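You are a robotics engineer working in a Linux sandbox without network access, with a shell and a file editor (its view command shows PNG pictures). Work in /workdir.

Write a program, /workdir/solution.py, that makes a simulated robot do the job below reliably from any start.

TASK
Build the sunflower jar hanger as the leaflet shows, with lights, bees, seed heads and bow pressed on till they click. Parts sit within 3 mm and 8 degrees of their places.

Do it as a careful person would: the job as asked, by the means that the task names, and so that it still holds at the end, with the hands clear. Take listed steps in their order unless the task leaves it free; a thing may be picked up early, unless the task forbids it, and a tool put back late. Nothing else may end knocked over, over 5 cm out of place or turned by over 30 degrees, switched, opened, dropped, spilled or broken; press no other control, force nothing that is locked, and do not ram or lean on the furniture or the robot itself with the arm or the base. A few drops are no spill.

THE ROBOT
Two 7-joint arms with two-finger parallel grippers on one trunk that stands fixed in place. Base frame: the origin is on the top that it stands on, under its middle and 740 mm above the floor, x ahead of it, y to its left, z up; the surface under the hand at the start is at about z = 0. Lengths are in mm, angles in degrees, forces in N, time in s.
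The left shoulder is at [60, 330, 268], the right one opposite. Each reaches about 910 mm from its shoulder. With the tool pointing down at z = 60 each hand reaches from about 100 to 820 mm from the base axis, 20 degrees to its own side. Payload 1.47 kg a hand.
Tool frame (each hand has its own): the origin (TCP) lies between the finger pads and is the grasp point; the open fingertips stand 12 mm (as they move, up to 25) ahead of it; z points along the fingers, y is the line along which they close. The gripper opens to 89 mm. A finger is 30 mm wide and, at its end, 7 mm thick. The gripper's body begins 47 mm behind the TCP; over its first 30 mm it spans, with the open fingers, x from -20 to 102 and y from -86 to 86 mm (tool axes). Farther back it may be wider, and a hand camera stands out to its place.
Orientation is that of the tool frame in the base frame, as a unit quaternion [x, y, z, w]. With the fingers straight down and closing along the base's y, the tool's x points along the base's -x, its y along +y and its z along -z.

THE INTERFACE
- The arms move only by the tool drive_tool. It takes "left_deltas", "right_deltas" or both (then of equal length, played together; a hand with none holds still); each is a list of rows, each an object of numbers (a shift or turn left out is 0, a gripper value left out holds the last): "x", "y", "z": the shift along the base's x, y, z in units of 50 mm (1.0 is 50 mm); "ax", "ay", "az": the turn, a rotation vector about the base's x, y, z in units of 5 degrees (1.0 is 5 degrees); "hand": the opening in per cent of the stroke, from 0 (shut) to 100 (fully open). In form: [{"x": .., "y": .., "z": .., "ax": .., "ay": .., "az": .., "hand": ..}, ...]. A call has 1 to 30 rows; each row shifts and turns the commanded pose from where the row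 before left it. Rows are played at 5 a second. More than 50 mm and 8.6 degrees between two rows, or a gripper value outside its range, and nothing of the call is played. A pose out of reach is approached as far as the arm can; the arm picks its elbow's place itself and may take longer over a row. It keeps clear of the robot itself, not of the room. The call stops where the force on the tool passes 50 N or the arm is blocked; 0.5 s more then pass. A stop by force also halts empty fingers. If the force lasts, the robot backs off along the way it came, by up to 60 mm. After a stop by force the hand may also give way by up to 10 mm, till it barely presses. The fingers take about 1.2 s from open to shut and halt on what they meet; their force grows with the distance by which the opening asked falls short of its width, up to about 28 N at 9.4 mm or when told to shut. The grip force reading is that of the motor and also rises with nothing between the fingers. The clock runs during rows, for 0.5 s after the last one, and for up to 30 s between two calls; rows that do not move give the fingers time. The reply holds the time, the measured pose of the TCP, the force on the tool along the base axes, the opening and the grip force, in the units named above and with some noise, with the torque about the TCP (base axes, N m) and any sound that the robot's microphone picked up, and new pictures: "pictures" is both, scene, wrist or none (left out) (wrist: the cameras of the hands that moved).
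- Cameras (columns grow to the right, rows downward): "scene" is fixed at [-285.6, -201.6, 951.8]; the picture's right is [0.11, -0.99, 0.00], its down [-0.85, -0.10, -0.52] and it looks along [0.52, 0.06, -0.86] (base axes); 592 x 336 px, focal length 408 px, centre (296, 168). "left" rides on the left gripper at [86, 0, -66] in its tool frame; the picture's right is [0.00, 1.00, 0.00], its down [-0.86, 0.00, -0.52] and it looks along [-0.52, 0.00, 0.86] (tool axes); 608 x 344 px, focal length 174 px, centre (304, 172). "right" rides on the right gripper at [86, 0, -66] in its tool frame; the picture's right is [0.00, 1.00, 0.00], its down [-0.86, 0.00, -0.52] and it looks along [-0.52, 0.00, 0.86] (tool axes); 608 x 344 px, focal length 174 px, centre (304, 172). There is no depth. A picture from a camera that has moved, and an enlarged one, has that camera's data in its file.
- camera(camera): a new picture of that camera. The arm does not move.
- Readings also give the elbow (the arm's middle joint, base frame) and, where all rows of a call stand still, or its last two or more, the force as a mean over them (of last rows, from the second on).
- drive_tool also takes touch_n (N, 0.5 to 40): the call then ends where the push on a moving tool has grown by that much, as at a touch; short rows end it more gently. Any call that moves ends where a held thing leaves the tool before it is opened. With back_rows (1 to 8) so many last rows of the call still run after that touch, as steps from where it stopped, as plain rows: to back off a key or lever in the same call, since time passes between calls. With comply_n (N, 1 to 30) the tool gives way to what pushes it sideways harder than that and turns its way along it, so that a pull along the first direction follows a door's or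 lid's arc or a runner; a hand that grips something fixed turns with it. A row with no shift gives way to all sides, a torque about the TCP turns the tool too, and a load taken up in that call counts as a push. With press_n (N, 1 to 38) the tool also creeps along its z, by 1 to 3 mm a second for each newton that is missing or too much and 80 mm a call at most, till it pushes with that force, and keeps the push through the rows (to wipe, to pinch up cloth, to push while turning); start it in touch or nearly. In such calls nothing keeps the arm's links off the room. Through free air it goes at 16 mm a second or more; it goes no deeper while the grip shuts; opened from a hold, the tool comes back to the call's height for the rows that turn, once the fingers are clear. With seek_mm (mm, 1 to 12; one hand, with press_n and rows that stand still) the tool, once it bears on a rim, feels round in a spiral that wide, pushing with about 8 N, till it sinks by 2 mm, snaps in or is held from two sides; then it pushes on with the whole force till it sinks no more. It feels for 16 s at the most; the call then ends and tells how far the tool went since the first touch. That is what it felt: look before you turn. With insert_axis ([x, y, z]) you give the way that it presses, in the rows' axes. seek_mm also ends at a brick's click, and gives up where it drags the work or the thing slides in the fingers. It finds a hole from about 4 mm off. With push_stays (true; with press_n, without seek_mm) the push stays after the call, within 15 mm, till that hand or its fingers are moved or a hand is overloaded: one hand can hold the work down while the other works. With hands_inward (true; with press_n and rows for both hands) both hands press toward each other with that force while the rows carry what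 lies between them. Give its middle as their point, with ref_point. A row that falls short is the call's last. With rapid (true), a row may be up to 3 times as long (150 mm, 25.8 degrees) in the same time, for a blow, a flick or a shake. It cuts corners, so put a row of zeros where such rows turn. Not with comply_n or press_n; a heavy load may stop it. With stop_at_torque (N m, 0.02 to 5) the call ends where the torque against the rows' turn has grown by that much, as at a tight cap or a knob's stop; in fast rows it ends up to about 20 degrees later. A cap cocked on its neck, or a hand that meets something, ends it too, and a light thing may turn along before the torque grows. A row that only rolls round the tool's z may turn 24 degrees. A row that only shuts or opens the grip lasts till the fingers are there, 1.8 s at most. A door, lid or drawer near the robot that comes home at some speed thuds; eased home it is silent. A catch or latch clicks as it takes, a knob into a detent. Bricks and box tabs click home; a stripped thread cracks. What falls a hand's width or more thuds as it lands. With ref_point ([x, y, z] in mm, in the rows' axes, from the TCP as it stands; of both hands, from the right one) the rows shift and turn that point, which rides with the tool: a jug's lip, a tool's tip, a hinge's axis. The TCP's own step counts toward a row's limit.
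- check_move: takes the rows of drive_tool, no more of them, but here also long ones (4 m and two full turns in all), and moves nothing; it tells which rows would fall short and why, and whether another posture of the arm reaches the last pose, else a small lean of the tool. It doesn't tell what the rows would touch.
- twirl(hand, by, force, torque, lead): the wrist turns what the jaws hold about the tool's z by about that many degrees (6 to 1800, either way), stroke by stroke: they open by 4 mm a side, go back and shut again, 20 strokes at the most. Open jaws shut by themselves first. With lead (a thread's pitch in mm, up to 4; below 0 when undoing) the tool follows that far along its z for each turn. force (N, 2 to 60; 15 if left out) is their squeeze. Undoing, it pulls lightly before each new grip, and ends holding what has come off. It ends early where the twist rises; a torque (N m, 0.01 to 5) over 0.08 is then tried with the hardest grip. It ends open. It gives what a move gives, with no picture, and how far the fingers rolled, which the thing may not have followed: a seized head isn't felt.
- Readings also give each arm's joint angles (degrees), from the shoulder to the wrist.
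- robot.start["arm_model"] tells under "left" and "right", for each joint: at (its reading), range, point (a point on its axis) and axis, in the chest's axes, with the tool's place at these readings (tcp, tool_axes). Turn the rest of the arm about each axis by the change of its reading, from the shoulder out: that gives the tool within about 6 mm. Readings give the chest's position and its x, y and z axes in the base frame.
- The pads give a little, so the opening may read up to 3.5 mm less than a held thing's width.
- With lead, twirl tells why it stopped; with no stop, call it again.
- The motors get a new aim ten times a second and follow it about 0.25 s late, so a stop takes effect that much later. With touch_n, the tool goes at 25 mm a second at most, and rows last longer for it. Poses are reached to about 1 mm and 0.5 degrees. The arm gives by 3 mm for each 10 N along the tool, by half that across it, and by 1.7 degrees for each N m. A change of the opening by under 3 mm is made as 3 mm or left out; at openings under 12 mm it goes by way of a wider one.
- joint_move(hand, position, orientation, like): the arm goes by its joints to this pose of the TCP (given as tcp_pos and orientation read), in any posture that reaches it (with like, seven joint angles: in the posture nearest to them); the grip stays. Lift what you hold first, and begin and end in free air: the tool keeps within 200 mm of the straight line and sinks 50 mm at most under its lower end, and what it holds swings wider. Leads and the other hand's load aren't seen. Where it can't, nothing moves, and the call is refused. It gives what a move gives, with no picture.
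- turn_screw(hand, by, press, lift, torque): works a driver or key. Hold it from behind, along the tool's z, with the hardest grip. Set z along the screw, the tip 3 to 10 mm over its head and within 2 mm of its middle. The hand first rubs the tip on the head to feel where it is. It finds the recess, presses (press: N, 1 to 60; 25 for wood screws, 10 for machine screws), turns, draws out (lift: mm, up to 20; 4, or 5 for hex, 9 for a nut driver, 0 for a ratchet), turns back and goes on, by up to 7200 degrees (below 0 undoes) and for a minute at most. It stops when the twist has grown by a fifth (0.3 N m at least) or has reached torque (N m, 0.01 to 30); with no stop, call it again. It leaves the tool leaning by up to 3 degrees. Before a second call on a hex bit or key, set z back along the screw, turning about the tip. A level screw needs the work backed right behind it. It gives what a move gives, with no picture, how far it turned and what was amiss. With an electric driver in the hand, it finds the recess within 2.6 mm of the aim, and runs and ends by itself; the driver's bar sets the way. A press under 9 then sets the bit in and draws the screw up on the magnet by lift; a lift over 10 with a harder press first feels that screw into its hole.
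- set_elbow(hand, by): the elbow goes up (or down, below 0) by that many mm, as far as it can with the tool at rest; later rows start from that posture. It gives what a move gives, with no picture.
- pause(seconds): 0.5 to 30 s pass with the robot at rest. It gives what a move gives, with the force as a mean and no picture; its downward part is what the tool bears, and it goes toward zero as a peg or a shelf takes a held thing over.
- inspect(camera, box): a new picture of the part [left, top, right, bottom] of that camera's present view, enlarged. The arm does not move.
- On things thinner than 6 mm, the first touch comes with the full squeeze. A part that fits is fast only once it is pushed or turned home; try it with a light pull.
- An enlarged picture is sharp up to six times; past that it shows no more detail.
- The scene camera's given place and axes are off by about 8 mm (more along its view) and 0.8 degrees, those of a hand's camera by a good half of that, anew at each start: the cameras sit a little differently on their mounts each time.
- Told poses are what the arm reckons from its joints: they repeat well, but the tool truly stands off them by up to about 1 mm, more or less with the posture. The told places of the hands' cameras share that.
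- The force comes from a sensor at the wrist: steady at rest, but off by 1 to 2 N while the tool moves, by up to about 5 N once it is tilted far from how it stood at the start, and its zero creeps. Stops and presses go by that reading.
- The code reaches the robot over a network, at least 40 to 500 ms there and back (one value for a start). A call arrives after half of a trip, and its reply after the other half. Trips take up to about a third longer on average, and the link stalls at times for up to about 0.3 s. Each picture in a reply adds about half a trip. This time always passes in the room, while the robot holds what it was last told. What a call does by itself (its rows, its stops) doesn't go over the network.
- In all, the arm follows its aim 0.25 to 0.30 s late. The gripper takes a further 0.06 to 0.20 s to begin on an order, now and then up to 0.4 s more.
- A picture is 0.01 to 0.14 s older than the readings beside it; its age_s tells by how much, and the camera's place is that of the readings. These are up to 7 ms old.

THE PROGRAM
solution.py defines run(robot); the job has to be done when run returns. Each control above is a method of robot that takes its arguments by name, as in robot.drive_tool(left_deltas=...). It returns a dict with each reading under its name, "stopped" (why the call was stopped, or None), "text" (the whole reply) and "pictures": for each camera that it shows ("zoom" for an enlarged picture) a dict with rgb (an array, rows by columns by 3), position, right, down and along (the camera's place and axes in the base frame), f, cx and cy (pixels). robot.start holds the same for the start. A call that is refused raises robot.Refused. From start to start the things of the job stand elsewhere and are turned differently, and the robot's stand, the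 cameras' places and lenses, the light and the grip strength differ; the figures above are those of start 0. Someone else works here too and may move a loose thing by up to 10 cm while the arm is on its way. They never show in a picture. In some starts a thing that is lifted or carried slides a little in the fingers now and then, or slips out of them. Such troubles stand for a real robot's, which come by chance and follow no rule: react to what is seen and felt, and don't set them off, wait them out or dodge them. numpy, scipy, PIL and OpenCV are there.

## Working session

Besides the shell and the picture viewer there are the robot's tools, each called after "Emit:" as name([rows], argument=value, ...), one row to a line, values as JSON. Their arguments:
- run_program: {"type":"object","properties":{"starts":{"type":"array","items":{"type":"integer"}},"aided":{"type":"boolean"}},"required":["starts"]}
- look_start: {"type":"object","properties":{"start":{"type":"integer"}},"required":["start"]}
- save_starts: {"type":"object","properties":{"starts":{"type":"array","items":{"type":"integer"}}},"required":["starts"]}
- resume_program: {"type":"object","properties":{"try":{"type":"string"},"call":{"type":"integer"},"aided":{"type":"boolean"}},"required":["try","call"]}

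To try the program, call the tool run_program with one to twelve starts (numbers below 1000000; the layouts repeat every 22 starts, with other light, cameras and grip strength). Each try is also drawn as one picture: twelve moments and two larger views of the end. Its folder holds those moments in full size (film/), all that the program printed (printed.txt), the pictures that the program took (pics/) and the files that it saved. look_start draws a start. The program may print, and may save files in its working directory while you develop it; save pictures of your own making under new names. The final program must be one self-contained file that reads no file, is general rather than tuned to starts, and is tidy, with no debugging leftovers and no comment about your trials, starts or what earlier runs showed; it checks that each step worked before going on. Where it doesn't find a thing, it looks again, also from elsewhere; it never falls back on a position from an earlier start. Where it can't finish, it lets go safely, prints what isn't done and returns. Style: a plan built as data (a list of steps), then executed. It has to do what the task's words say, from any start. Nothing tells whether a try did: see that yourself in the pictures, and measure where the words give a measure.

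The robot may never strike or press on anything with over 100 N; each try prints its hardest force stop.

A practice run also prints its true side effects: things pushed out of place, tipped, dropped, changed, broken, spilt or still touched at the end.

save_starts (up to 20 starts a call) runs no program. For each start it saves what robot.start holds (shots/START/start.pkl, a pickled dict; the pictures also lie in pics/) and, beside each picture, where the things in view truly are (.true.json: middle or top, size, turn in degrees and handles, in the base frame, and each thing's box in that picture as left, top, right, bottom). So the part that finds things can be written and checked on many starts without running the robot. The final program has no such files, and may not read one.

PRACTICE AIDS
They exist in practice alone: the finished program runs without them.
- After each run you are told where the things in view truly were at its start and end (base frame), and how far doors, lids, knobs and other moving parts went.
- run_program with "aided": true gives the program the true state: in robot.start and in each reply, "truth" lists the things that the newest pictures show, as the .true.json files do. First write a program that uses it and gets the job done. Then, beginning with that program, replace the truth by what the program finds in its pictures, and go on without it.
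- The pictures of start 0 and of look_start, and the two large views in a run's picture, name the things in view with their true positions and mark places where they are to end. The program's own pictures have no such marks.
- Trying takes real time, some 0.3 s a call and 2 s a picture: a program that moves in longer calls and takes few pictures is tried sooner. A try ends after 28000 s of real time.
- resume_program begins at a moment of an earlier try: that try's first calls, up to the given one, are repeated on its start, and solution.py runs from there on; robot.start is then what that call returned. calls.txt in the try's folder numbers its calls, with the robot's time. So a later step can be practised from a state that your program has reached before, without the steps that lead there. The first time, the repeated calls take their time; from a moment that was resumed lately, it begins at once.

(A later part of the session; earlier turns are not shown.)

View /workdir/v/m.png

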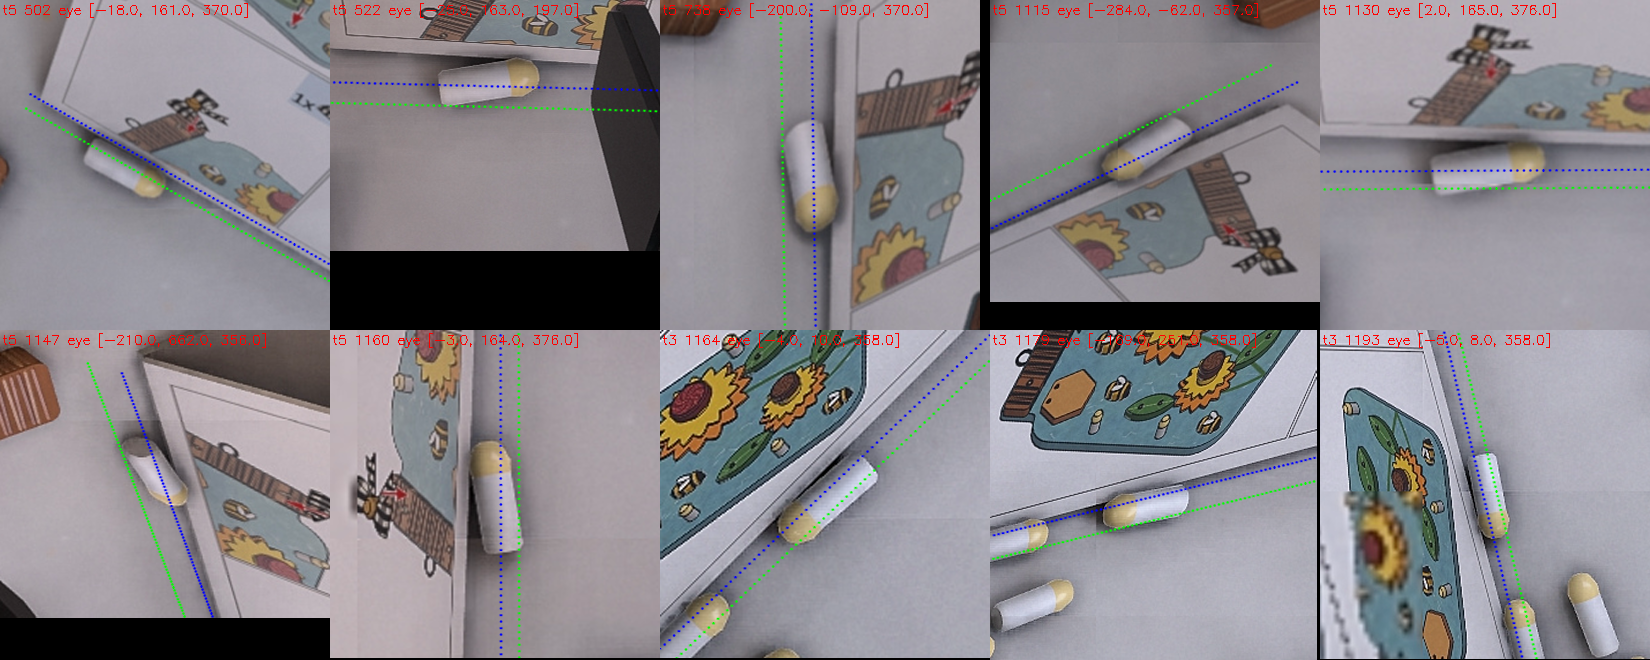

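```bash
cd /workdir; cp dev/final_v1.py solution.py; wc -l dev/src/*.py; cat dev/src/70_mover.py
```

```text
   125 dev/src/00_head.py
   344 dev/src/10_shapes.py
   121 dev/src/20_arm.py
   200 dev/src/30_space.py
   183 dev/src/40_picture.py
   100 dev/src/45_fit.py
   223 dev/src/50_finding.py
   126 dev/src/60_body.py
    89 dev/src/70_mover.py
   171 dev/src/75_scout.py
   271 dev/src/80_planner.py
   371 dev/src/90_worker.py
    30 dev/src/95_run.py
  2354 total
class Mover(Body):
    """Takes the hands from place to place without touching anything."""

    def __init__(self, robot):
        super().__init__(robot)
        self.leaflet, self.parked, self.ease = None, set(), 0.0
        self.refused = {hand: [] for hand in HANDS}

    def obstacles(self, without):
        return np.zeros((0, 3))

    def load(self, hand):
        return None

    def space(self, hand):
        """The room for that arm as things are now."""
        return Space(hand, self.leaflet, self.balls(OTHER[hand]), self.obstacles(()), self.opening(hand),
                     self.load(hand), self.refused[hand])

    def space_for(self, hand, opening, without=()):
        """The room for that arm with that opening, once the other one has made way."""
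        shoulder = np.array([[*SHOULDER[OTHER[hand]], 70]])
        return Space(hand, self.leaflet, shoulder, self.obstacles(without), opening, None, self.refused[hand], self.ease)

    def go(self, hand, q):
        """Move the arm to that posture by a free way."""
        way = self.space(hand).route(self.joints(hand), q)
        try:
            if way is None:
                raise Trouble(f"there is no free way for the {hand} arm")
            self.parked.discard(hand)
            for a, b in zip(way, way[1:]):
                for leg in short_legs(hand, a, b):
                    stopped = self.swing(hand, leg)
                    if stopped:
                        raise Trouble(f"the {hand} arm was stopped on its way: {stopped}")
        except Dropped:
            raise
        except Trouble:
            self.refused[hand].append(q)
            raise

    def travel(self, hand, q, opening=None):
        """Get the other arm out of the way, set the fingers and go to that posture."""
        self.park(OTHER[hand], np.vstack([self.balls(hand, q) - [0, 0, down, 0] for down in (0, HOVER)]))
        if opening is not None and abs(self.opening(hand) - opening) > 2:
            self.grip(hand, opening)
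        self.go(hand, q)

    def rise(self, hand):
        """Lift a hand that stands low straight up, clear of the work."""
        height = self.space(hand).height(self.tool(hand))
        if height < HOVER - 5:
            self.shift(hand, [0, 0, HOVER + 5 - height], step=15)

    def park(self, hand, needed=FIXED_BALLS[-1:]):
        """Fold the arm up over its own base, facing away from the other one and clear of the balls that it needs."""
        def hindrance(q):
            balls = self.balls(hand, q)
            return max(50 - gap_between(balls[:, :3], balls[:, 3], needed[:, :3], needed[:, 3]), 0)

        if hand in self.parked and hindrance(None) < 10:
            return
        if min(norm(ball[:3] - SHOULDER[hand]) - ball[3] for ball in self.balls(OTHER[hand])) < 150:
            self.park(OTHER[hand])
        side, roll = (1 if hand == "left" else -1), self.joints(hand)[6] * SENSE[hand][6]
        options = np.array([[side * out, lean, 0, 75, 0, 105 - lean, np.clip(roll + turn, -150, 150)]
                            for out in range(0, 151, 15) for lean in (-25, -5, 15) for turn in (0, 60, -60, 120, -120)])
        cost = np.abs(side * options[:, 0] - 75) / 15 + np.abs(options[:, 6] - roll) / 60 + options[:, 1] / 20
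        options = options * SENSE[hand]
        cost += sum(4 * (np.abs(options - q).max(1) < 10) for q in self.refused[hand]) + np.array(list(map(hindrance, options)))
        self.go(hand, options[np.argmin(cost + np.maximum(15 - self.space(hand).gap(options), 0))])
        self.parked.add(hand)

    def view(self, hand, point, distance, slopes=(0, 15, 30), yaws=AROUND):
        """Aim the hand's camera at the point, as steeply as can be; returns whether that was possible."""
        options = [(yaw, slope) for slope in slopes for yaw in yaws]
        tools = []
        for yaw, slope in options:
            R = downward(yaw, slope - 31.1)
            tools.append(pose(point - R @ (CAMERA_MOUNT[:3, 3] + distance * CAMERA_MOUNT[:3, 2]), R))
        costs, q = self.space_for(hand, STROKE).reach(tools, self.joints(hand), rise=0)
        costs += np.abs(np.array(options)[:, 1]) / 30
        if np.isinf(costs.min()):
            return False
        self.travel(hand, q[np.argmin(costs)])
        if self.opening(hand) < STROKE - 5:
            self.grip(hand, STROKE)
        return True
```

```bash
cd /workdir; cat dev/src/30_space.py
```

```text
# ---------------------------------------------------------------- free space and paths

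LEAFLET_SIZE, LEAFLET_LEAN = (428.0, 306.0), 30.0
# The work place as seen from the middle of the leaflet's foot (x into the leaflet, y to its left).
TABLE = ((-590.0, 205.0), (-650.0, 650.0))
WALLS = np.array([[-1.0, 0.0, 205.0], [0.0, 1.0, 765.0]])
HOVER = 60.0
RANDOM = np.random.default_rng(0)


def gap_between(a, radii_a, b, radii_b):
    """Least gap between two sets of balls, for each row of a."""
    squared = (a ** 2).sum(-1)[..., None] + (b ** 2).sum(-1)[..., None, :] - 2 * a @ np.swapaxes(b, -1, -2)
    return (np.sqrt(np.maximum(squared, 0)) - radii_a[:, None] - radii_b).min((-1, -2))


class Space:
    """The room left for one arm, with a given opening and load, among the given things."""

    def __init__(self, hand, leaflet, other_balls, things, opening, load=None, refused=(), ease=0.0):
        self.hand, self.to_room, self.refused = hand, inverse(leaflet), refused
        self.ease = ease  # share of the margins that may be used up
        self.pads, self.rest = hand_balls(opening)
        self.load = np.zeros((0, 4)) if load is None else load
        self.other = other_balls + [0, 0, 0, 18]
        self.robot = np.vstack([FIXED_BALLS, self.other])
        self.tree = cKDTree(things if len(things) else [[0, 0, -1e4]])

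    def from_room(self, centres, radii):
        x, y, z = np.moveaxis(apply(self.to_room, centres), -1, 0)
        sin, cos = np.sin(np.radians(LEAFLET_LEAN)), np.cos(np.radians(LEAFLET_LEAN))
        front, along = z * sin - x * cos, x * sin + z * cos
        beyond = np.maximum(along - LEAFLET_SIZE[1], 0)
        profile = np.where(beyond > 0, np.hypot(front, beyond), front)
        profile = np.where(front < 0, np.maximum(z - LEAFLET_SIZE[1] * cos, 0), profile)
        gap = np.hypot(profile, np.maximum(np.abs(y) - LEAFLET_SIZE[0] / 2, 0))
        for a, b, c in WALLS:
            gap = np.minimum(gap, a * x + b * y + c)
        return (gap - radii).min(-1)

    def from_things(self, centres, radii):
        gap = np.full(centres.shape[:-1], 100.0)
        low = centres[..., 2] - radii < 80
        gap[low] = self.tree.query(centres[low], distance_upper_bound=90)[0]
        return np.minimum((gap - radii).min(-1), 25)

    def hand_gap(self, tools):
        """Spare room round the hand at these tool poses; below 0 it is too tight."""
        small = np.vstack([self.pads, self.load])
        pads, rest = apply(tools, small[:, :3]), apply(tools, self.rest[:, :3])
        radii = self.rest[:, 3]
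        return np.min([
            np.where((pads[..., 2] - small[:, 3])[:, :len(self.pads)].min(-1) > 0.5, 100, -1),
            self.from_room(pads, small[:, 3]) - 6 + 2.7 * self.ease,
            self.from_things(pads, small[:, 3]) - 1.5 + self.ease,
            gap_between(pads, small[:, 3], self.robot[:, :3], self.robot[:, 3]) - 4 + 8.5 * self.ease,
            self.from_room(rest, radii) - 8 + 4 * self.ease,
            self.from_things(rest, radii) - 4 + 2.5 * self.ease,
            (rest[..., 2] - radii).min(-1) - 6 + 3 * self.ease,
            gap_between(rest, radii, self.robot[:, :3], self.robot[:, 3]) - 6 + 11 * self.ease], 0)

    def arm_gap(self, q):
        """Spare room round the arm's links in these postures."""
        frames, places, tools = chain(self.hand, q)
        links, radii = link_balls(frames, places), ARM_BALLS[:, 4]
        hand = np.vstack([self.rest, self.load, self.pads[::5]])
        front = np.concatenate([links[:, WRIST_BALLS], apply(tools, hand[:, :3])], 1)
        front_radii = np.concatenate([radii[WRIST_BALLS], hand[:, 3]])
        return np.min([
            self.from_room(links, radii) - 20, (links[..., 2] - radii).min(-1) - 25,
            self.from_things(links[:, WRIST_BALLS], radii[WRIST_BALLS]) - 4 - 7 * self.ease,
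            gap_between(links[:, SHOULDER_BALLS], radii[SHOULDER_BALLS], self.other[:, :3], self.other[:, 3]),
            gap_between(links[:, 5:], radii[5:], self.robot[:, :3], self.robot[:, 3]) - 10,
            gap_between(front, front_radii, links[:, SHOULDER_BALLS], radii[SHOULDER_BALLS]) - 6,
            gap_between(apply(tools, self.rest[-5:, :3]), self.rest[-5:, 3], links[:, 6:14], radii[6:14]) - 4], 0) + 10 * self.ease

    def gap(self, q):
        """Spare room in these postures, for an arm on its way over the table."""
        tools = chain(self.hand, q)[2]
        return np.min([self.arm_gap(q), self.hand_gap(tools), self.height(tools) - 25], 0)

    def height(self, tools):
        """How high the hand and its load stand over the table."""
        balls = np.vstack([self.pads, self.rest, self.load])
        return (apply(tools, balls[:, :3])[..., 2] - balls[:, 3]).min(-1)

    def reach(self, tools, near=None, rise=HOVER, slant=0.0):
        """For each tool pose: the cost of getting there from above, and the posture to begin in."""
        _, first, copies = np.unique(np.round(tools, 1).reshape(-1, 16) + 0.0, return_index=True, return_inverse=True, axis=0)
        tools, copies = np.reshape(tools, (-1, 4, 4))[first], copies.reshape(np.shape(tools)[:-2])
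        costs, best = np.full(len(tools), np.inf), np.zeros((len(tools), 7))
        room = np.full(len(tools), np.inf)
        for height in np.linspace(0, rise, 6 if rise else 1):
            open_ = room > 0
            room[open_] = np.minimum(room[open_], self.hand_gap(raised(tools[open_], height, slant)))
        open_ = np.flatnonzero(room > 0)
        q, index = postures(self.hand, tools[open_], 7 - 3 * self.ease)
        if not len(q):
            return costs[copies], best[copies]
        index = open_[index]
        cost = awkwardness(q) + np.maximum(5 - room[index], 0) / 4
        if near is not None:
            cost += np.abs(q - near).max(1) / 250 + np.abs(q - near).mean(1) / 100
        for refused in self.refused:
            distance, angle = apart(chain(self.hand, refused)[2], tools[index])
            cost += 3 * np.exp(-(np.abs(q - refused).max(1) / 30) ** 2) + 3 * np.exp(-(distance / 90) ** 2 - (angle / 12) ** 2)
        order = np.lexsort((cost, index))
        q, index, cost = q[order], index[order], cost[order]
        rank = np.arange(len(q)) - np.searchsorted(index, index)
        for low, high in ((0, 2), (2, 10), (10, 50)):
            k = np.flatnonzero((rank >= low) & (rank < high) & np.isinf(costs[index]))
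            gap = self.arm_gap(q[k]) if len(k) else np.zeros(0)
            k, gap = k[gap > 0], gap[gap > 0]
            if not len(k):
                continue
            goal = raised(tools[index[k]], rise, slant)
            above = follow(self.hand, q[k], goal, 2)
            gap = np.minimum(gap, self.arm_gap(above))
            good = (gap > 0) & (slack(above) > 5 - 2 * self.ease) & (apart(chain(self.hand, above)[2], goal)[0] < 1)
            for i, total, start in zip(index[k][good], (cost[k] + np.maximum(15 - gap, 0) / 15)[good], above[good]):
                if total < costs[i]:
                    costs[i], best[i] = total, start
        return costs[copies], best[copies]

    def route(self, start, goal):
        """Postures that lead from start to goal by straight moves of the joints, or None."""
        ends = np.array([start, goal])
        need = np.minimum(self.gap(ends), 10) - 1.5
        if need[1] < -16:
            return None

        def toward(a, b):
            """Where a straight move from a to b has to end; b itself if the way is free."""
            q = np.linspace(a, b, int(np.abs(b - a).max() / 2.5) + 3)
            close = np.abs(q[:, None] - ends).max(-1) < 12
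            free = self.gap(q) > np.where(close, need, max(need.min(), 4)).min(-1)
            return b if free.all() else q[max(np.argmin(free) - 2, 0)]

        if toward(start, goal) is goal:
            return [start, goal]
        tools = chain(self.hand, ends)[2]
        lifted = [follow(self.hand, ends, raised(tools, by)) for by in (40, 100, 200)]
        folded = [ends * [1, 0, 0, 0, 0, 0, 1] + [0, q2, 0, q4, 0, 180 - q2 - q4, 0]
                  for q2, q4 in ((-30, 120), (-10, 80), (0, 45))]
        mixed = [np.where(np.arange(7) == 6, pair[::-1], pair) for pair in lifted[1:] + folded]
        usual = np.vstack(lifted + folded + mixed)
        usual = usual[slack(usual) > 3]
        way = shortest_way(np.vstack([ends, usual[self.gap(usual) > 2]]), toward)
        for spread in (35, 50, 25):
            if way is None:
                aims = start + RANDOM.random((900, 1)) * (goal - start) + RANDOM.normal(0, spread, (900, 7))
                aims = np.vstack([usual, np.clip(aims, LIMITS[:, 0] + 4, LIMITS[:, 1] - 4)])
                way = shortest_way(np.vstack([ends, *explore(start, goal, aims, toward)]), toward)
        return way


def joint_distance(a, b):
    return np.abs(a - b) @ [1, 1.5, 1, 1, 0.5, 0.5, 0.3]


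def explore(start, goal, aims, toward):
    """Grow ways from both ends toward the aims till two of them meet; returns the postures along these."""
    def grow(ways, aim):
        way = ways[np.argmin(joint_distance(np.array([way[-1] for way in ways]), aim))]
        ways.append(way + [toward(way[-1], aim)])
        return ways[-1][-1]

    trees = [[[start]], [[goal]]]
    for aim in aims:
        trees.reverse()
        reached = grow(trees[0], aim)
        if grow(trees[1], reached) is reached:
            return trees[0][-1][1:] + trees[1][-1][1:-1]
    return []


def shortest_way(nodes, toward):
    """The shortest free way from the first of these postures to the second, by way of the others; or None."""
    length, nodes = joint_distance(nodes[:, None], nodes) + 25, list(nodes)
    queue, done = [(0.0, 0.0, [0])], set()
    while queue:
        _, so_far, way = heapq.heappop(queue)
        here = way[-1]
        if here in done or (len(way) > 1 and toward(nodes[way[-2]], nodes[here]) is not nodes[here]):
            continue
        if here == 1:
            return [nodes[k] for k in way]
        done.add(here)
        for k in set(range(len(nodes))) - done:
            heapq.heappush(queue, (so_far + length[here, k] + length[k, 1] * (k != 1), so_far + length[here, k], way + [k]))
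    return None


def short_legs(hand, a, b):
    """Cut a straight move of the joints into legs on which the tool runs nearly straight."""
    p = chain(hand, np.linspace(a, b, 15))[2][:, :3, 3]
    bulge = norm(p - np.linspace(p[0], p[-1], 15)).max()
    if bulge < 110 and p[:, 2].min() > min(p[0, 2], p[-1, 2]) - 25 and np.abs(b - a).max() < 170:
        return [b]
    return short_legs(hand, a, (a + b) / 2) + short_legs(hand, (a + b) / 2, b)
```

```bash
cd /workdir; cat dev/src/00_head.py dev/src/20_arm.py dev/src/60_body.py
```

```text
"""Build the sunflower jar hanger as the leaflet shows.

Lengths are in mm, angles in degrees; poses are 4 x 4 matrices in the base frame.
"""
import heapq
from contextlib import suppress
from dataclasses import dataclass, field, replace
from functools import cache, cached_property

import cv2
import numpy as np
from scipy.optimize import minimize
from scipy.spatial import ConvexHull, cKDTree
from scipy.spatial.transform import Rotation


class Trouble(Exception):
    """Something didn't go as planned; the message says what."""


class Dropped(Trouble):
    """What a hand held is no longer in it."""


class Missing(Trouble):
    """A long search has turned up no part that a hand can take."""


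class Refusal(Trouble):
    """The robot wouldn't carry out a call."""


MISHAPS = (Trouble, ValueError, cv2.error)  # a picture that shows nothing useful may break a calculation, too


# ---------------------------------------------------------------- geometry

UP = np.array([0.0, 0.0, 1.0])


def about(axis, degrees):
    """Rotation matrices about the x, y or z axis (0, 1, 2)."""
    angle = np.radians(degrees)
    i, j = (axis + 1) % 3, (axis + 2) % 3
    R = np.zeros(np.shape(angle) + (3, 3))
    R[..., axis, axis] = 1
    R[..., i, i] = R[..., j, j] = np.cos(angle)
    R[..., j, i] = np.sin(angle)
    R[..., i, j] = -R[..., j, i]
    return R


def pose(position=(0, 0, 0), R=np.eye(3)):
    T = np.eye(4)
    T[:3, :3], T[:3, 3] = R, position
    return T


def flat(x=0.0, y=0.0, z=0.0, yaw=0.0):
    return pose((x, y, z), about(2, yaw))


def twist(v):
    """The pose of a shift v[:3] and a rotation vector v[3:]."""
    return pose(v[:3], Rotation.from_rotvec(v[3:], degrees=True).as_matrix())


def inverse(T):
    return np.linalg.inv(T)


def apply(T, points):
    return np.asarray(points, float) @ np.swapaxes(T[..., :3, :3], -1, -2) + (
        T[:3, 3] if T.ndim == 2 else T[..., None, :3, 3])


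def raised(T, by, slant=0.0):
    """The pose that much higher; with a slant, a leaning tool is drawn back along its fingers, too."""
    T = flat(z=by) @ T
    T[..., :2, 3] -= slant * by * T[..., :2, 2]
    return T


def difference(A, B):
    """Shift and rotation vector that lead from A to B, in the base's axes."""
    turn = B[..., :3, :3] @ np.swapaxes(A[..., :3, :3], -1, -2)
    return np.concatenate([B[..., :3, 3] - A[..., :3, 3],
                           Rotation.from_matrix(turn).as_rotvec(degrees=True)], -1)


def apart(A, B):
    """Distance and angle between two poses."""
    d = difference(A, B)
    return norm(d[..., :3]), norm(d[..., 3:])


def norm(v):
    return np.linalg.norm(v, axis=-1)


def unit(v):
    return v / np.maximum(norm(v), 1e-9)[..., None]


def wrap(degrees, period=360.0):
    return (degrees + period / 2) % period - period / 2


def yaw_of(T):
    return np.degrees(np.arctan2(T[1, 0], T[0, 0]))


def levelled(T):
    """The nearest pose that stands upright on the table."""
    return flat(*T[:2, 3], 0, yaw_of(T))


def lean_of(T):
    """The angle between a pose's z axis and the vertical line."""
    return np.degrees(np.arccos(np.minimum(np.abs(T[..., 2, 2]), 1)))


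def downward(yaw, tilt=0.0):
    """Tool axes with the camera facing along yaw and the fingers leaning that way by tilt."""
    return about(2, yaw) @ about(1, 180.0 - tilt)
# ---------------------------------------------------------------- the robot's build

HANDS = ("left", "right")
OTHER = {"left": "right", "right": "left"}
SHOULDER = {"left": np.array([60.0, 330.0, 268.0]), "right": np.array([60.0, -330.0, 268.0])}
SENSE = {"left": np.array([-1, 1, -1, 1, -1, 1, -1]), "right": np.ones(7)}
AXES = (2, 1, 2, 1, 2, 1, 2)
LINKS = np.array([[0, 0, 0], [0, 0, 0], [52.5, 0, 293], [-77.5, 0, 342.5], [0, 0, 0], [-76, 0, 247], [0, 0, 0]])
LIMITS = np.array([[-175, 175], [-116, 118], [-175, 175], [30, 181], [-175, 175], [-95, 178], [-175, 175]])
TOOL_AXES = about(2, 180.0)
CAMERA_MOUNT = pose((86, 0, -66), about(1, -31.1) @ about(2, 90.0))

# Balls that fill the links: joint that carries it, centre from that joint, radius.
ARM_BALLS = np.array([
    [0, 0, 55, 0, 62], [0, 0, -55, 0, 62], [1, 0, 50, 90, 58], [1, 0, -50, 90, 58], [1, 0, 0, 170, 56],
    [2, 25, 0, 235, 60], [3, 0, 50, 0, 66], [3, 0, -50, 0, 66], [3, -60, 45, 60, 66], [3, -60, -45, 60, 66],
    [3, -77, 0, 130, 52], [3, -77, 0, 195, 50], [4, 0, 40, -80, 48], [4, 0, -40, -80, 48],
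    [4, 0, 45, 0, 50], [4, 0, -45, 0, 50], [5, -76, 0, -10, 52], [5, -76, 0, 50, 48]])
SHOULDER_BALLS, WRIST_BALLS = slice(0, 5), slice(12, 18)
FIXED_BALLS = np.array(
    [[60 + x, y, z, r] for y in (-330, 330) for x, z, r in
     [(-2, 3, 75), (20, 58, 73), (8, 100, 68), (8, 140, 66), (0, 190, 66), (-80, 30, 40)]]
    + [[0, 0, z, 58] for z in (10, 50)] + [[x, 0, 103, 34] for x in (-85, -45, 0, 42)]
    + [[-9 - 152 * k, 0, 113 + 600 * k, 34] for k in np.linspace(0, 1, 15)] + [[-130, 0, 860, 110]])


def hand_balls(opening):
    """Balls that fill the hand (tool frame): those of the finger pads, and the others."""
    tip, y = fingertip(opening), opening / 2
    pads = [[x, s * (y + 3.5), tip - z, 3.8] for s in (-1, 1) for x in (-11.5, -4, 4, 11.5) for z in (3.8, 11)]
    pads += [[x, s * (y + 5.5), tip - z, 6.5] for s in (-1, 1) for x in (-9, 0, 9) for z in (20, 32)]
    rest = [[0, s * dy, z, r] for s in (-1, 1) for dy, z, r in [
        (y + 12, tip - 46, 15), (y + 23, tip - 62, 17), (y + 38, tip - 73, 15), (30, -72, 28), (y / 2 + 30, -85, 22), (16, -105, 36)]]
    rest += [[-42, side, z, 17] for side in (-7, 7) for z in (-91, -107)] + [[0, 44, -163, 11]]
    rest += [[0, 0, -135, 46], [0, 0, -165, 42], [90, 0, -82, 25], [66, 0, -100, 10], [48, 0, -113, 10]]
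    return np.array(pads), np.array(rest, float)


def chain(hand, q):
    """Axes and places of the seven joints, and the tool's pose, for rows of joint angles."""
    q = np.atleast_2d(q) * SENSE[hand]
    R, p = np.eye(3), np.tile(SHOULDER[hand], (len(q), 1))
    frames, places = [], []
    for i in range(7):
        R = R @ about(AXES[i], q[:, i])
        frames.append(R)
        places.append(p)
        p = p + R @ LINKS[i]
    T = np.tile(np.eye(4), (len(q), 1, 1))
    T[:, :3, :3], T[:, :3, 3] = R @ TOOL_AXES, p
    return np.stack(frames, 1), np.stack(places, 1), T


def link_balls(frames, places):
    joint = ARM_BALLS[:, 0]
    return places[:, joint] + np.einsum("nkij,kj->nki", frames[:, joint], ARM_BALLS[:, 1:4])


def follow(hand, q, goal, steps=4):
    """The joint angles to which a straight move leads: the arm takes the least joint motion."""
    q = np.array(q, float, ndmin=2)
    for left in [*range(steps, 0, -1), 1, 1]:
        frames, places, T = chain(hand, q)
        axes = frames[:, range(7), :, AXES].swapaxes(0, 1) * SENSE[hand][:, None]
        J = np.concatenate([np.cross(axes, T[:, None, :3, 3] - places) / 1000, axes], -1)
        error = difference(T, goal) * np.repeat([1e-3, np.pi / 180], 3) / left
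        q += np.degrees(J @ np.linalg.solve(J.swapaxes(1, 2) @ J + 1e-5 * np.eye(6), error[..., None]))[..., 0]
    return q


def give(hand, q):
    """How far the tool gives way for each newton on it, as a matrix."""
    frames, places, (T,) = chain(hand, q)
    J = np.cross(frames[0, range(7), :, AXES], T[:3, 3] - places[0]) / 1000
    return J.T @ J + 0.12 * np.eye(3) + 0.16 * np.outer(T[:3, 2], T[:3, 2])


def slack(q):
    """Degrees left to the nearest joint limit."""
    return np.minimum(q - LIMITS[:, 0], LIMITS[:, 1] - q).min(-1)


def postures(hand, tools, least_slack):
    """Joint angles that reach the tool poses, and for each row the index of its pose."""
    upper, fore = LINKS[2], LINKS[3]
    rolls = np.arange(-168.0, 169.0, 6.0)
    index, q7 = np.repeat(np.arange(len(tools)), len(rolls)), np.tile(rolls, len(tools))
    R6 = tools[index, :3, :3] @ TOOL_AXES @ about(2, -q7)
    wrist = tools[index, :3, 3] - R6 @ LINKS[5] - SHOULDER[hand]
    bend = (norm(wrist) ** 2 - upper @ upper - fore @ fore) / (2 * norm(upper) * norm(fore))
    q4 = np.degrees(np.arccos(np.clip(bend, -1, 1)) + np.arctan2(upper[0], upper[2]) - np.arctan2(fore[0], fore[2]))
    line = unit(upper + about(1, q4) @ fore)
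    across = np.cross([0, 1.0, 0], line)
    forearm = about(1, q4) @ UP
    w = unit(wrist)
    slope = np.sum(R6[:, :, 1] * w, -1)
    e1 = unit(R6[:, :, 1] - slope[:, None] * w)
    cos = -np.sum(forearm * line, -1) * slope / (np.sum(forearm * across, -1) * np.sqrt(1.000001 - slope ** 2))
    k = np.flatnonzero((np.abs(bend) < 1) & (np.abs(cos) < 1))
    rows = []
    for side in (1, -1):
        n = cos[k, None] * e1[k] + side * np.sqrt(1 - cos[k, None] ** 2) * np.cross(w[k], e1[k])
        R3 = (np.stack([n, np.cross(w[k], n), w[k]], -1)
              @ np.stack([across[k], np.cross(line[k], across[k]), line[k]], 1))
        rest = (R3 @ about(1, q4[k])).swapaxes(1, 2) @ R6[k]
        for s in (1, -1):
            q = np.degrees(np.column_stack([
                np.arctan2(s * R3[:, 1, 2], s * R3[:, 0, 2]), s * np.arccos(np.clip(R3[:, 2, 2], -1, 1)),
                np.arctan2(s * R3[:, 2, 1], -s * R3[:, 2, 0]), np.radians(q4[k]),
                np.arctan2(-rest[:, 0, 1], rest[:, 1, 1]), np.arctan2(-rest[:, 2, 0], rest[:, 2, 2]),
                np.radians(q7[k])]))
            rows.append(q * SENSE[hand])
    q, index = np.concatenate(rows), np.tile(index[k], 4)
    keep = (slack(q) > least_slack) & (np.abs(q[:, 2]) < 110) & (np.abs(q[:, 4]) < 150)
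    return q[keep], index[keep]


def awkwardness(q):
    """Low for a posture with the elbow up, away from the limits and from full stretch."""
    return ((q[:, 2] / 70) ** 2 + (q[:, 4] / 110) ** 2 + np.maximum(25 - slack(q), 0) / 15
            + np.maximum(np.abs(q[:, 1]) - 60, 0) / 40)
# ---------------------------------------------------------------- driving the robot

class Body:
    """The robot's controls, in poses and mm."""

    def __init__(self, robot):
        self.robot, self.reading = robot, robot.start
        self.mount_error = {hand: np.eye(4) for hand in HANDS}
        self.calibrated, self.clicked = set(), False

    def call(self, control, **arguments):
        try:
            reply = getattr(self.robot, control)(**arguments)
        except self.robot.Refused as refusal:
            raise Refusal(f"{control} was refused: {refusal}") from None
        if "left_tcp_pos" in reply:
            self.reading = reply
        self.clicked |= any(sound in str(reply.get("heard")) for sound in ("snap", "click"))
        if "left the tool" in (reply.get("stopped") or ""):
            raise Dropped("the part slipped out of the fingers")
        return reply

    def tool(self, hand):
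        return pose(self.reading[hand + "_tcp_pos"], Rotation.from_quat(self.reading[hand + "_orientation"]).as_matrix())

    def joints(self, hand):
        return np.array(self.reading[hand + "_joint angles"], float)

    def opening(self, hand):
        return float(self.reading[hand + "_grip_width"])

    def force(self, hand):
        return np.array(self.reading[hand + "_wrist_force"], float)

    def balls(self, hand, q=None):
        """Balls that fill that arm and its hand, as it stands or in the posture q."""
        frames, places, tools = chain(hand, self.joints(hand) if q is None else q)
        pads, rest = hand_balls(self.opening(hand))
        small = np.vstack([rest, pads[::5]])
        return np.vstack([np.c_[link_balls(frames, places)[0], ARM_BALLS[:, 4]],
                          np.c_[apply(tools[0], small[:, :3]), small[:, 3]]])

    def shift(self, hand, change, step=25.0, opening=None, rest=0, **options):
        """Move by a shift and a rotation vector in rows of that step; returns why it stopped, or None."""
        change = np.r_[change, np.zeros(6 - len(change))]
        count = int(np.clip(np.ceil(max(norm(change[:3]) / step, norm(change[3:]) / 6)), 1, 30 - rest))
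        row = dict(zip(("x", "y", "z", "ax", "ay", "az"), (change / count / np.repeat([50, 5], 3)).tolist()))
        if opening is not None:
            row["hand"] = float(np.clip(100 * opening / STROKE, 0, 100))
        return self.call("drive_tool", **{hand + "_deltas": [row] * count + [{}] * rest}, **options)["stopped"]

    def move(self, hand, goal, **options):
        return self.shift(hand, difference(self.tool(hand), goal), **options)

    def grip(self, hand, opening):
        self.shift(hand, [], opening=opening)
        return self.opening(hand)

    def swing(self, hand, q, splits=3):
        """Go by the joints to that posture, in shorter legs or at last by rows; returns why it stopped, or None."""
        T = chain(hand, q)[2][0]
        with suppress(Refusal):
            return self.call("joint_move", hand=hand, position=T[:3, 3].tolist(), like=q.tolist(),
                             orientation=Rotation.from_matrix(T[:3, :3]).as_quat().tolist())["stopped"]
        if splits:
            return self.swing(hand, (self.joints(hand) + q) / 2, splits - 1) or self.swing(hand, q, splits - 1)
        return self.move(hand, T, step=15) or ("it fell short" if np.abs(self.joints(hand) - q).max() > 10 else None)

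    def picture(self, data, hand, subject=None):
        """Wrap a whole picture, with the camera's calibration applied and the robot marked, unless behind the subject."""
        axes = np.column_stack([data["right"], data["down"], data["along"]])
        camera = pose(data["position"], Rotation.from_matrix(axes).as_matrix())
        p = Picture(data["rgb"], camera, data["f"], np.array([data["cx"], data["cy"]]) - 0.5)
        if hand in HANDS:
            p.hand, p.tool, p.opening = hand, self.tool(hand), self.opening(hand)
            p.camera = camera @ self.mount_error[hand]
            p.hide_fingers(1.0 if hand in self.calibrated else 7.0)
        balls = np.vstack([self.balls(arm)[:12 if arm == hand else None] * [1, 1, 1, 0.85] for arm in HANDS]
                          + [FIXED_BALLS * [1, 1, 1, 0.8]])
        if subject is not None:
            balls = balls[norm(balls[:, :3] - camera[:3, 3]) < norm(subject - camera[:3, 3]) + 0.5 * balls[:, 3]]
        p.hide_balls(balls)
        colours = p.rgb[::2, ::2][p.hidden[::2, ::2] == 0]
        grey = colours[greyish(colours / np.array([153.0, 146.0, 152.0]), 0.13)]
        p.white = np.median(grey, 0) if len(grey) > 500 else np.array([153.0, 146.0, 152.0])
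        return p

    def look(self, hand, subject=None):
        """A new picture, taken once the arm has come to rest."""
        self.call("pause", seconds=0.5)
        return self.picture(self.call("camera", camera=hand)["pictures"][hand], hand, subject)

    def enlarge(self, whole, points=None, margin=0.0, zoom=6.0, tiles=1):
        """The part of the present view round the points, pieced together from enlarged pictures."""
        size = np.array(whole.hidden.shape[::-1])
        low, high = np.zeros(2), size
        if points is not None:
            pixels, spread = whole.project(points), margin * whole.scale(points)[:, None]
            ahead = pixels[:, 0] > -1e4
            if not ahead.any():
                return whole
            low = np.clip((pixels - spread)[ahead].min(0), 0, size - 8)
            high = np.clip((pixels + spread)[ahead].max(0), low + 8, size)
        zoom = min(zoom, tiles / ((high - low) / size).max())
        if zoom < 1.3:
            return whole
        tile = np.ceil(size / zoom - 1e-6).astype(int)
        count = np.minimum(np.ceil((high - low) / tile - 1e-6), tiles).astype(int)
        span = np.minimum(count * tile, size)
        corner = np.clip(np.round((low + high - span) / 2), 0, size - span).astype(int)
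        k = (size / tile).min()
        part = np.s_[corner[1]:corner[1] + span[1], corner[0]:corner[0] + span[0]]
        rgb, hidden = (cv2.resize(a[part], None, fx=k, fy=k) for a in (whole.rgb, whole.hidden))
        result = replace(whole, rgb=rgb.copy(), hidden=hidden, f=whole.f * k, centre=(whole.centre - corner + 0.5) * k - 0.5)
        for index in np.ndindex(*count):
            start = corner + np.minimum(index * tile, span - tile)
            if whole.hidden[start[1]:start[1] + tile[1], start[0]:start[0] + tile[0]].mean() > 0.95:
                continue
            data = self.call("inspect", camera=whole.hand, box=np.r_[start, start + tile].tolist())["pictures"]["zoom"]
            factor = result.f / data["f"]
            warp = np.c_[factor * np.eye(2), result.centre - factor * (np.array([data["cx"], data["cy"]]) - 0.5)]
            piece = cv2.warpAffine(data["rgb"], warp, rgb.shape[1::-1], flags=cv2.INTER_CUBIC, borderMode=cv2.BORDER_REPLICATE)
            inside = cv2.warpAffine(np.ones_like(data["rgb"][..., 0]), warp, rgb.shape[1::-1], flags=cv2.INTER_NEAREST)
            gain = np.array(cv2.mean(rgb, inside)[:3]) / np.maximum(cv2.mean(piece, inside)[:3], 1)
            cv2.copyTo(cv2.transform(piece, np.diag(gain)), inside, result.rgb)
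        return result
```

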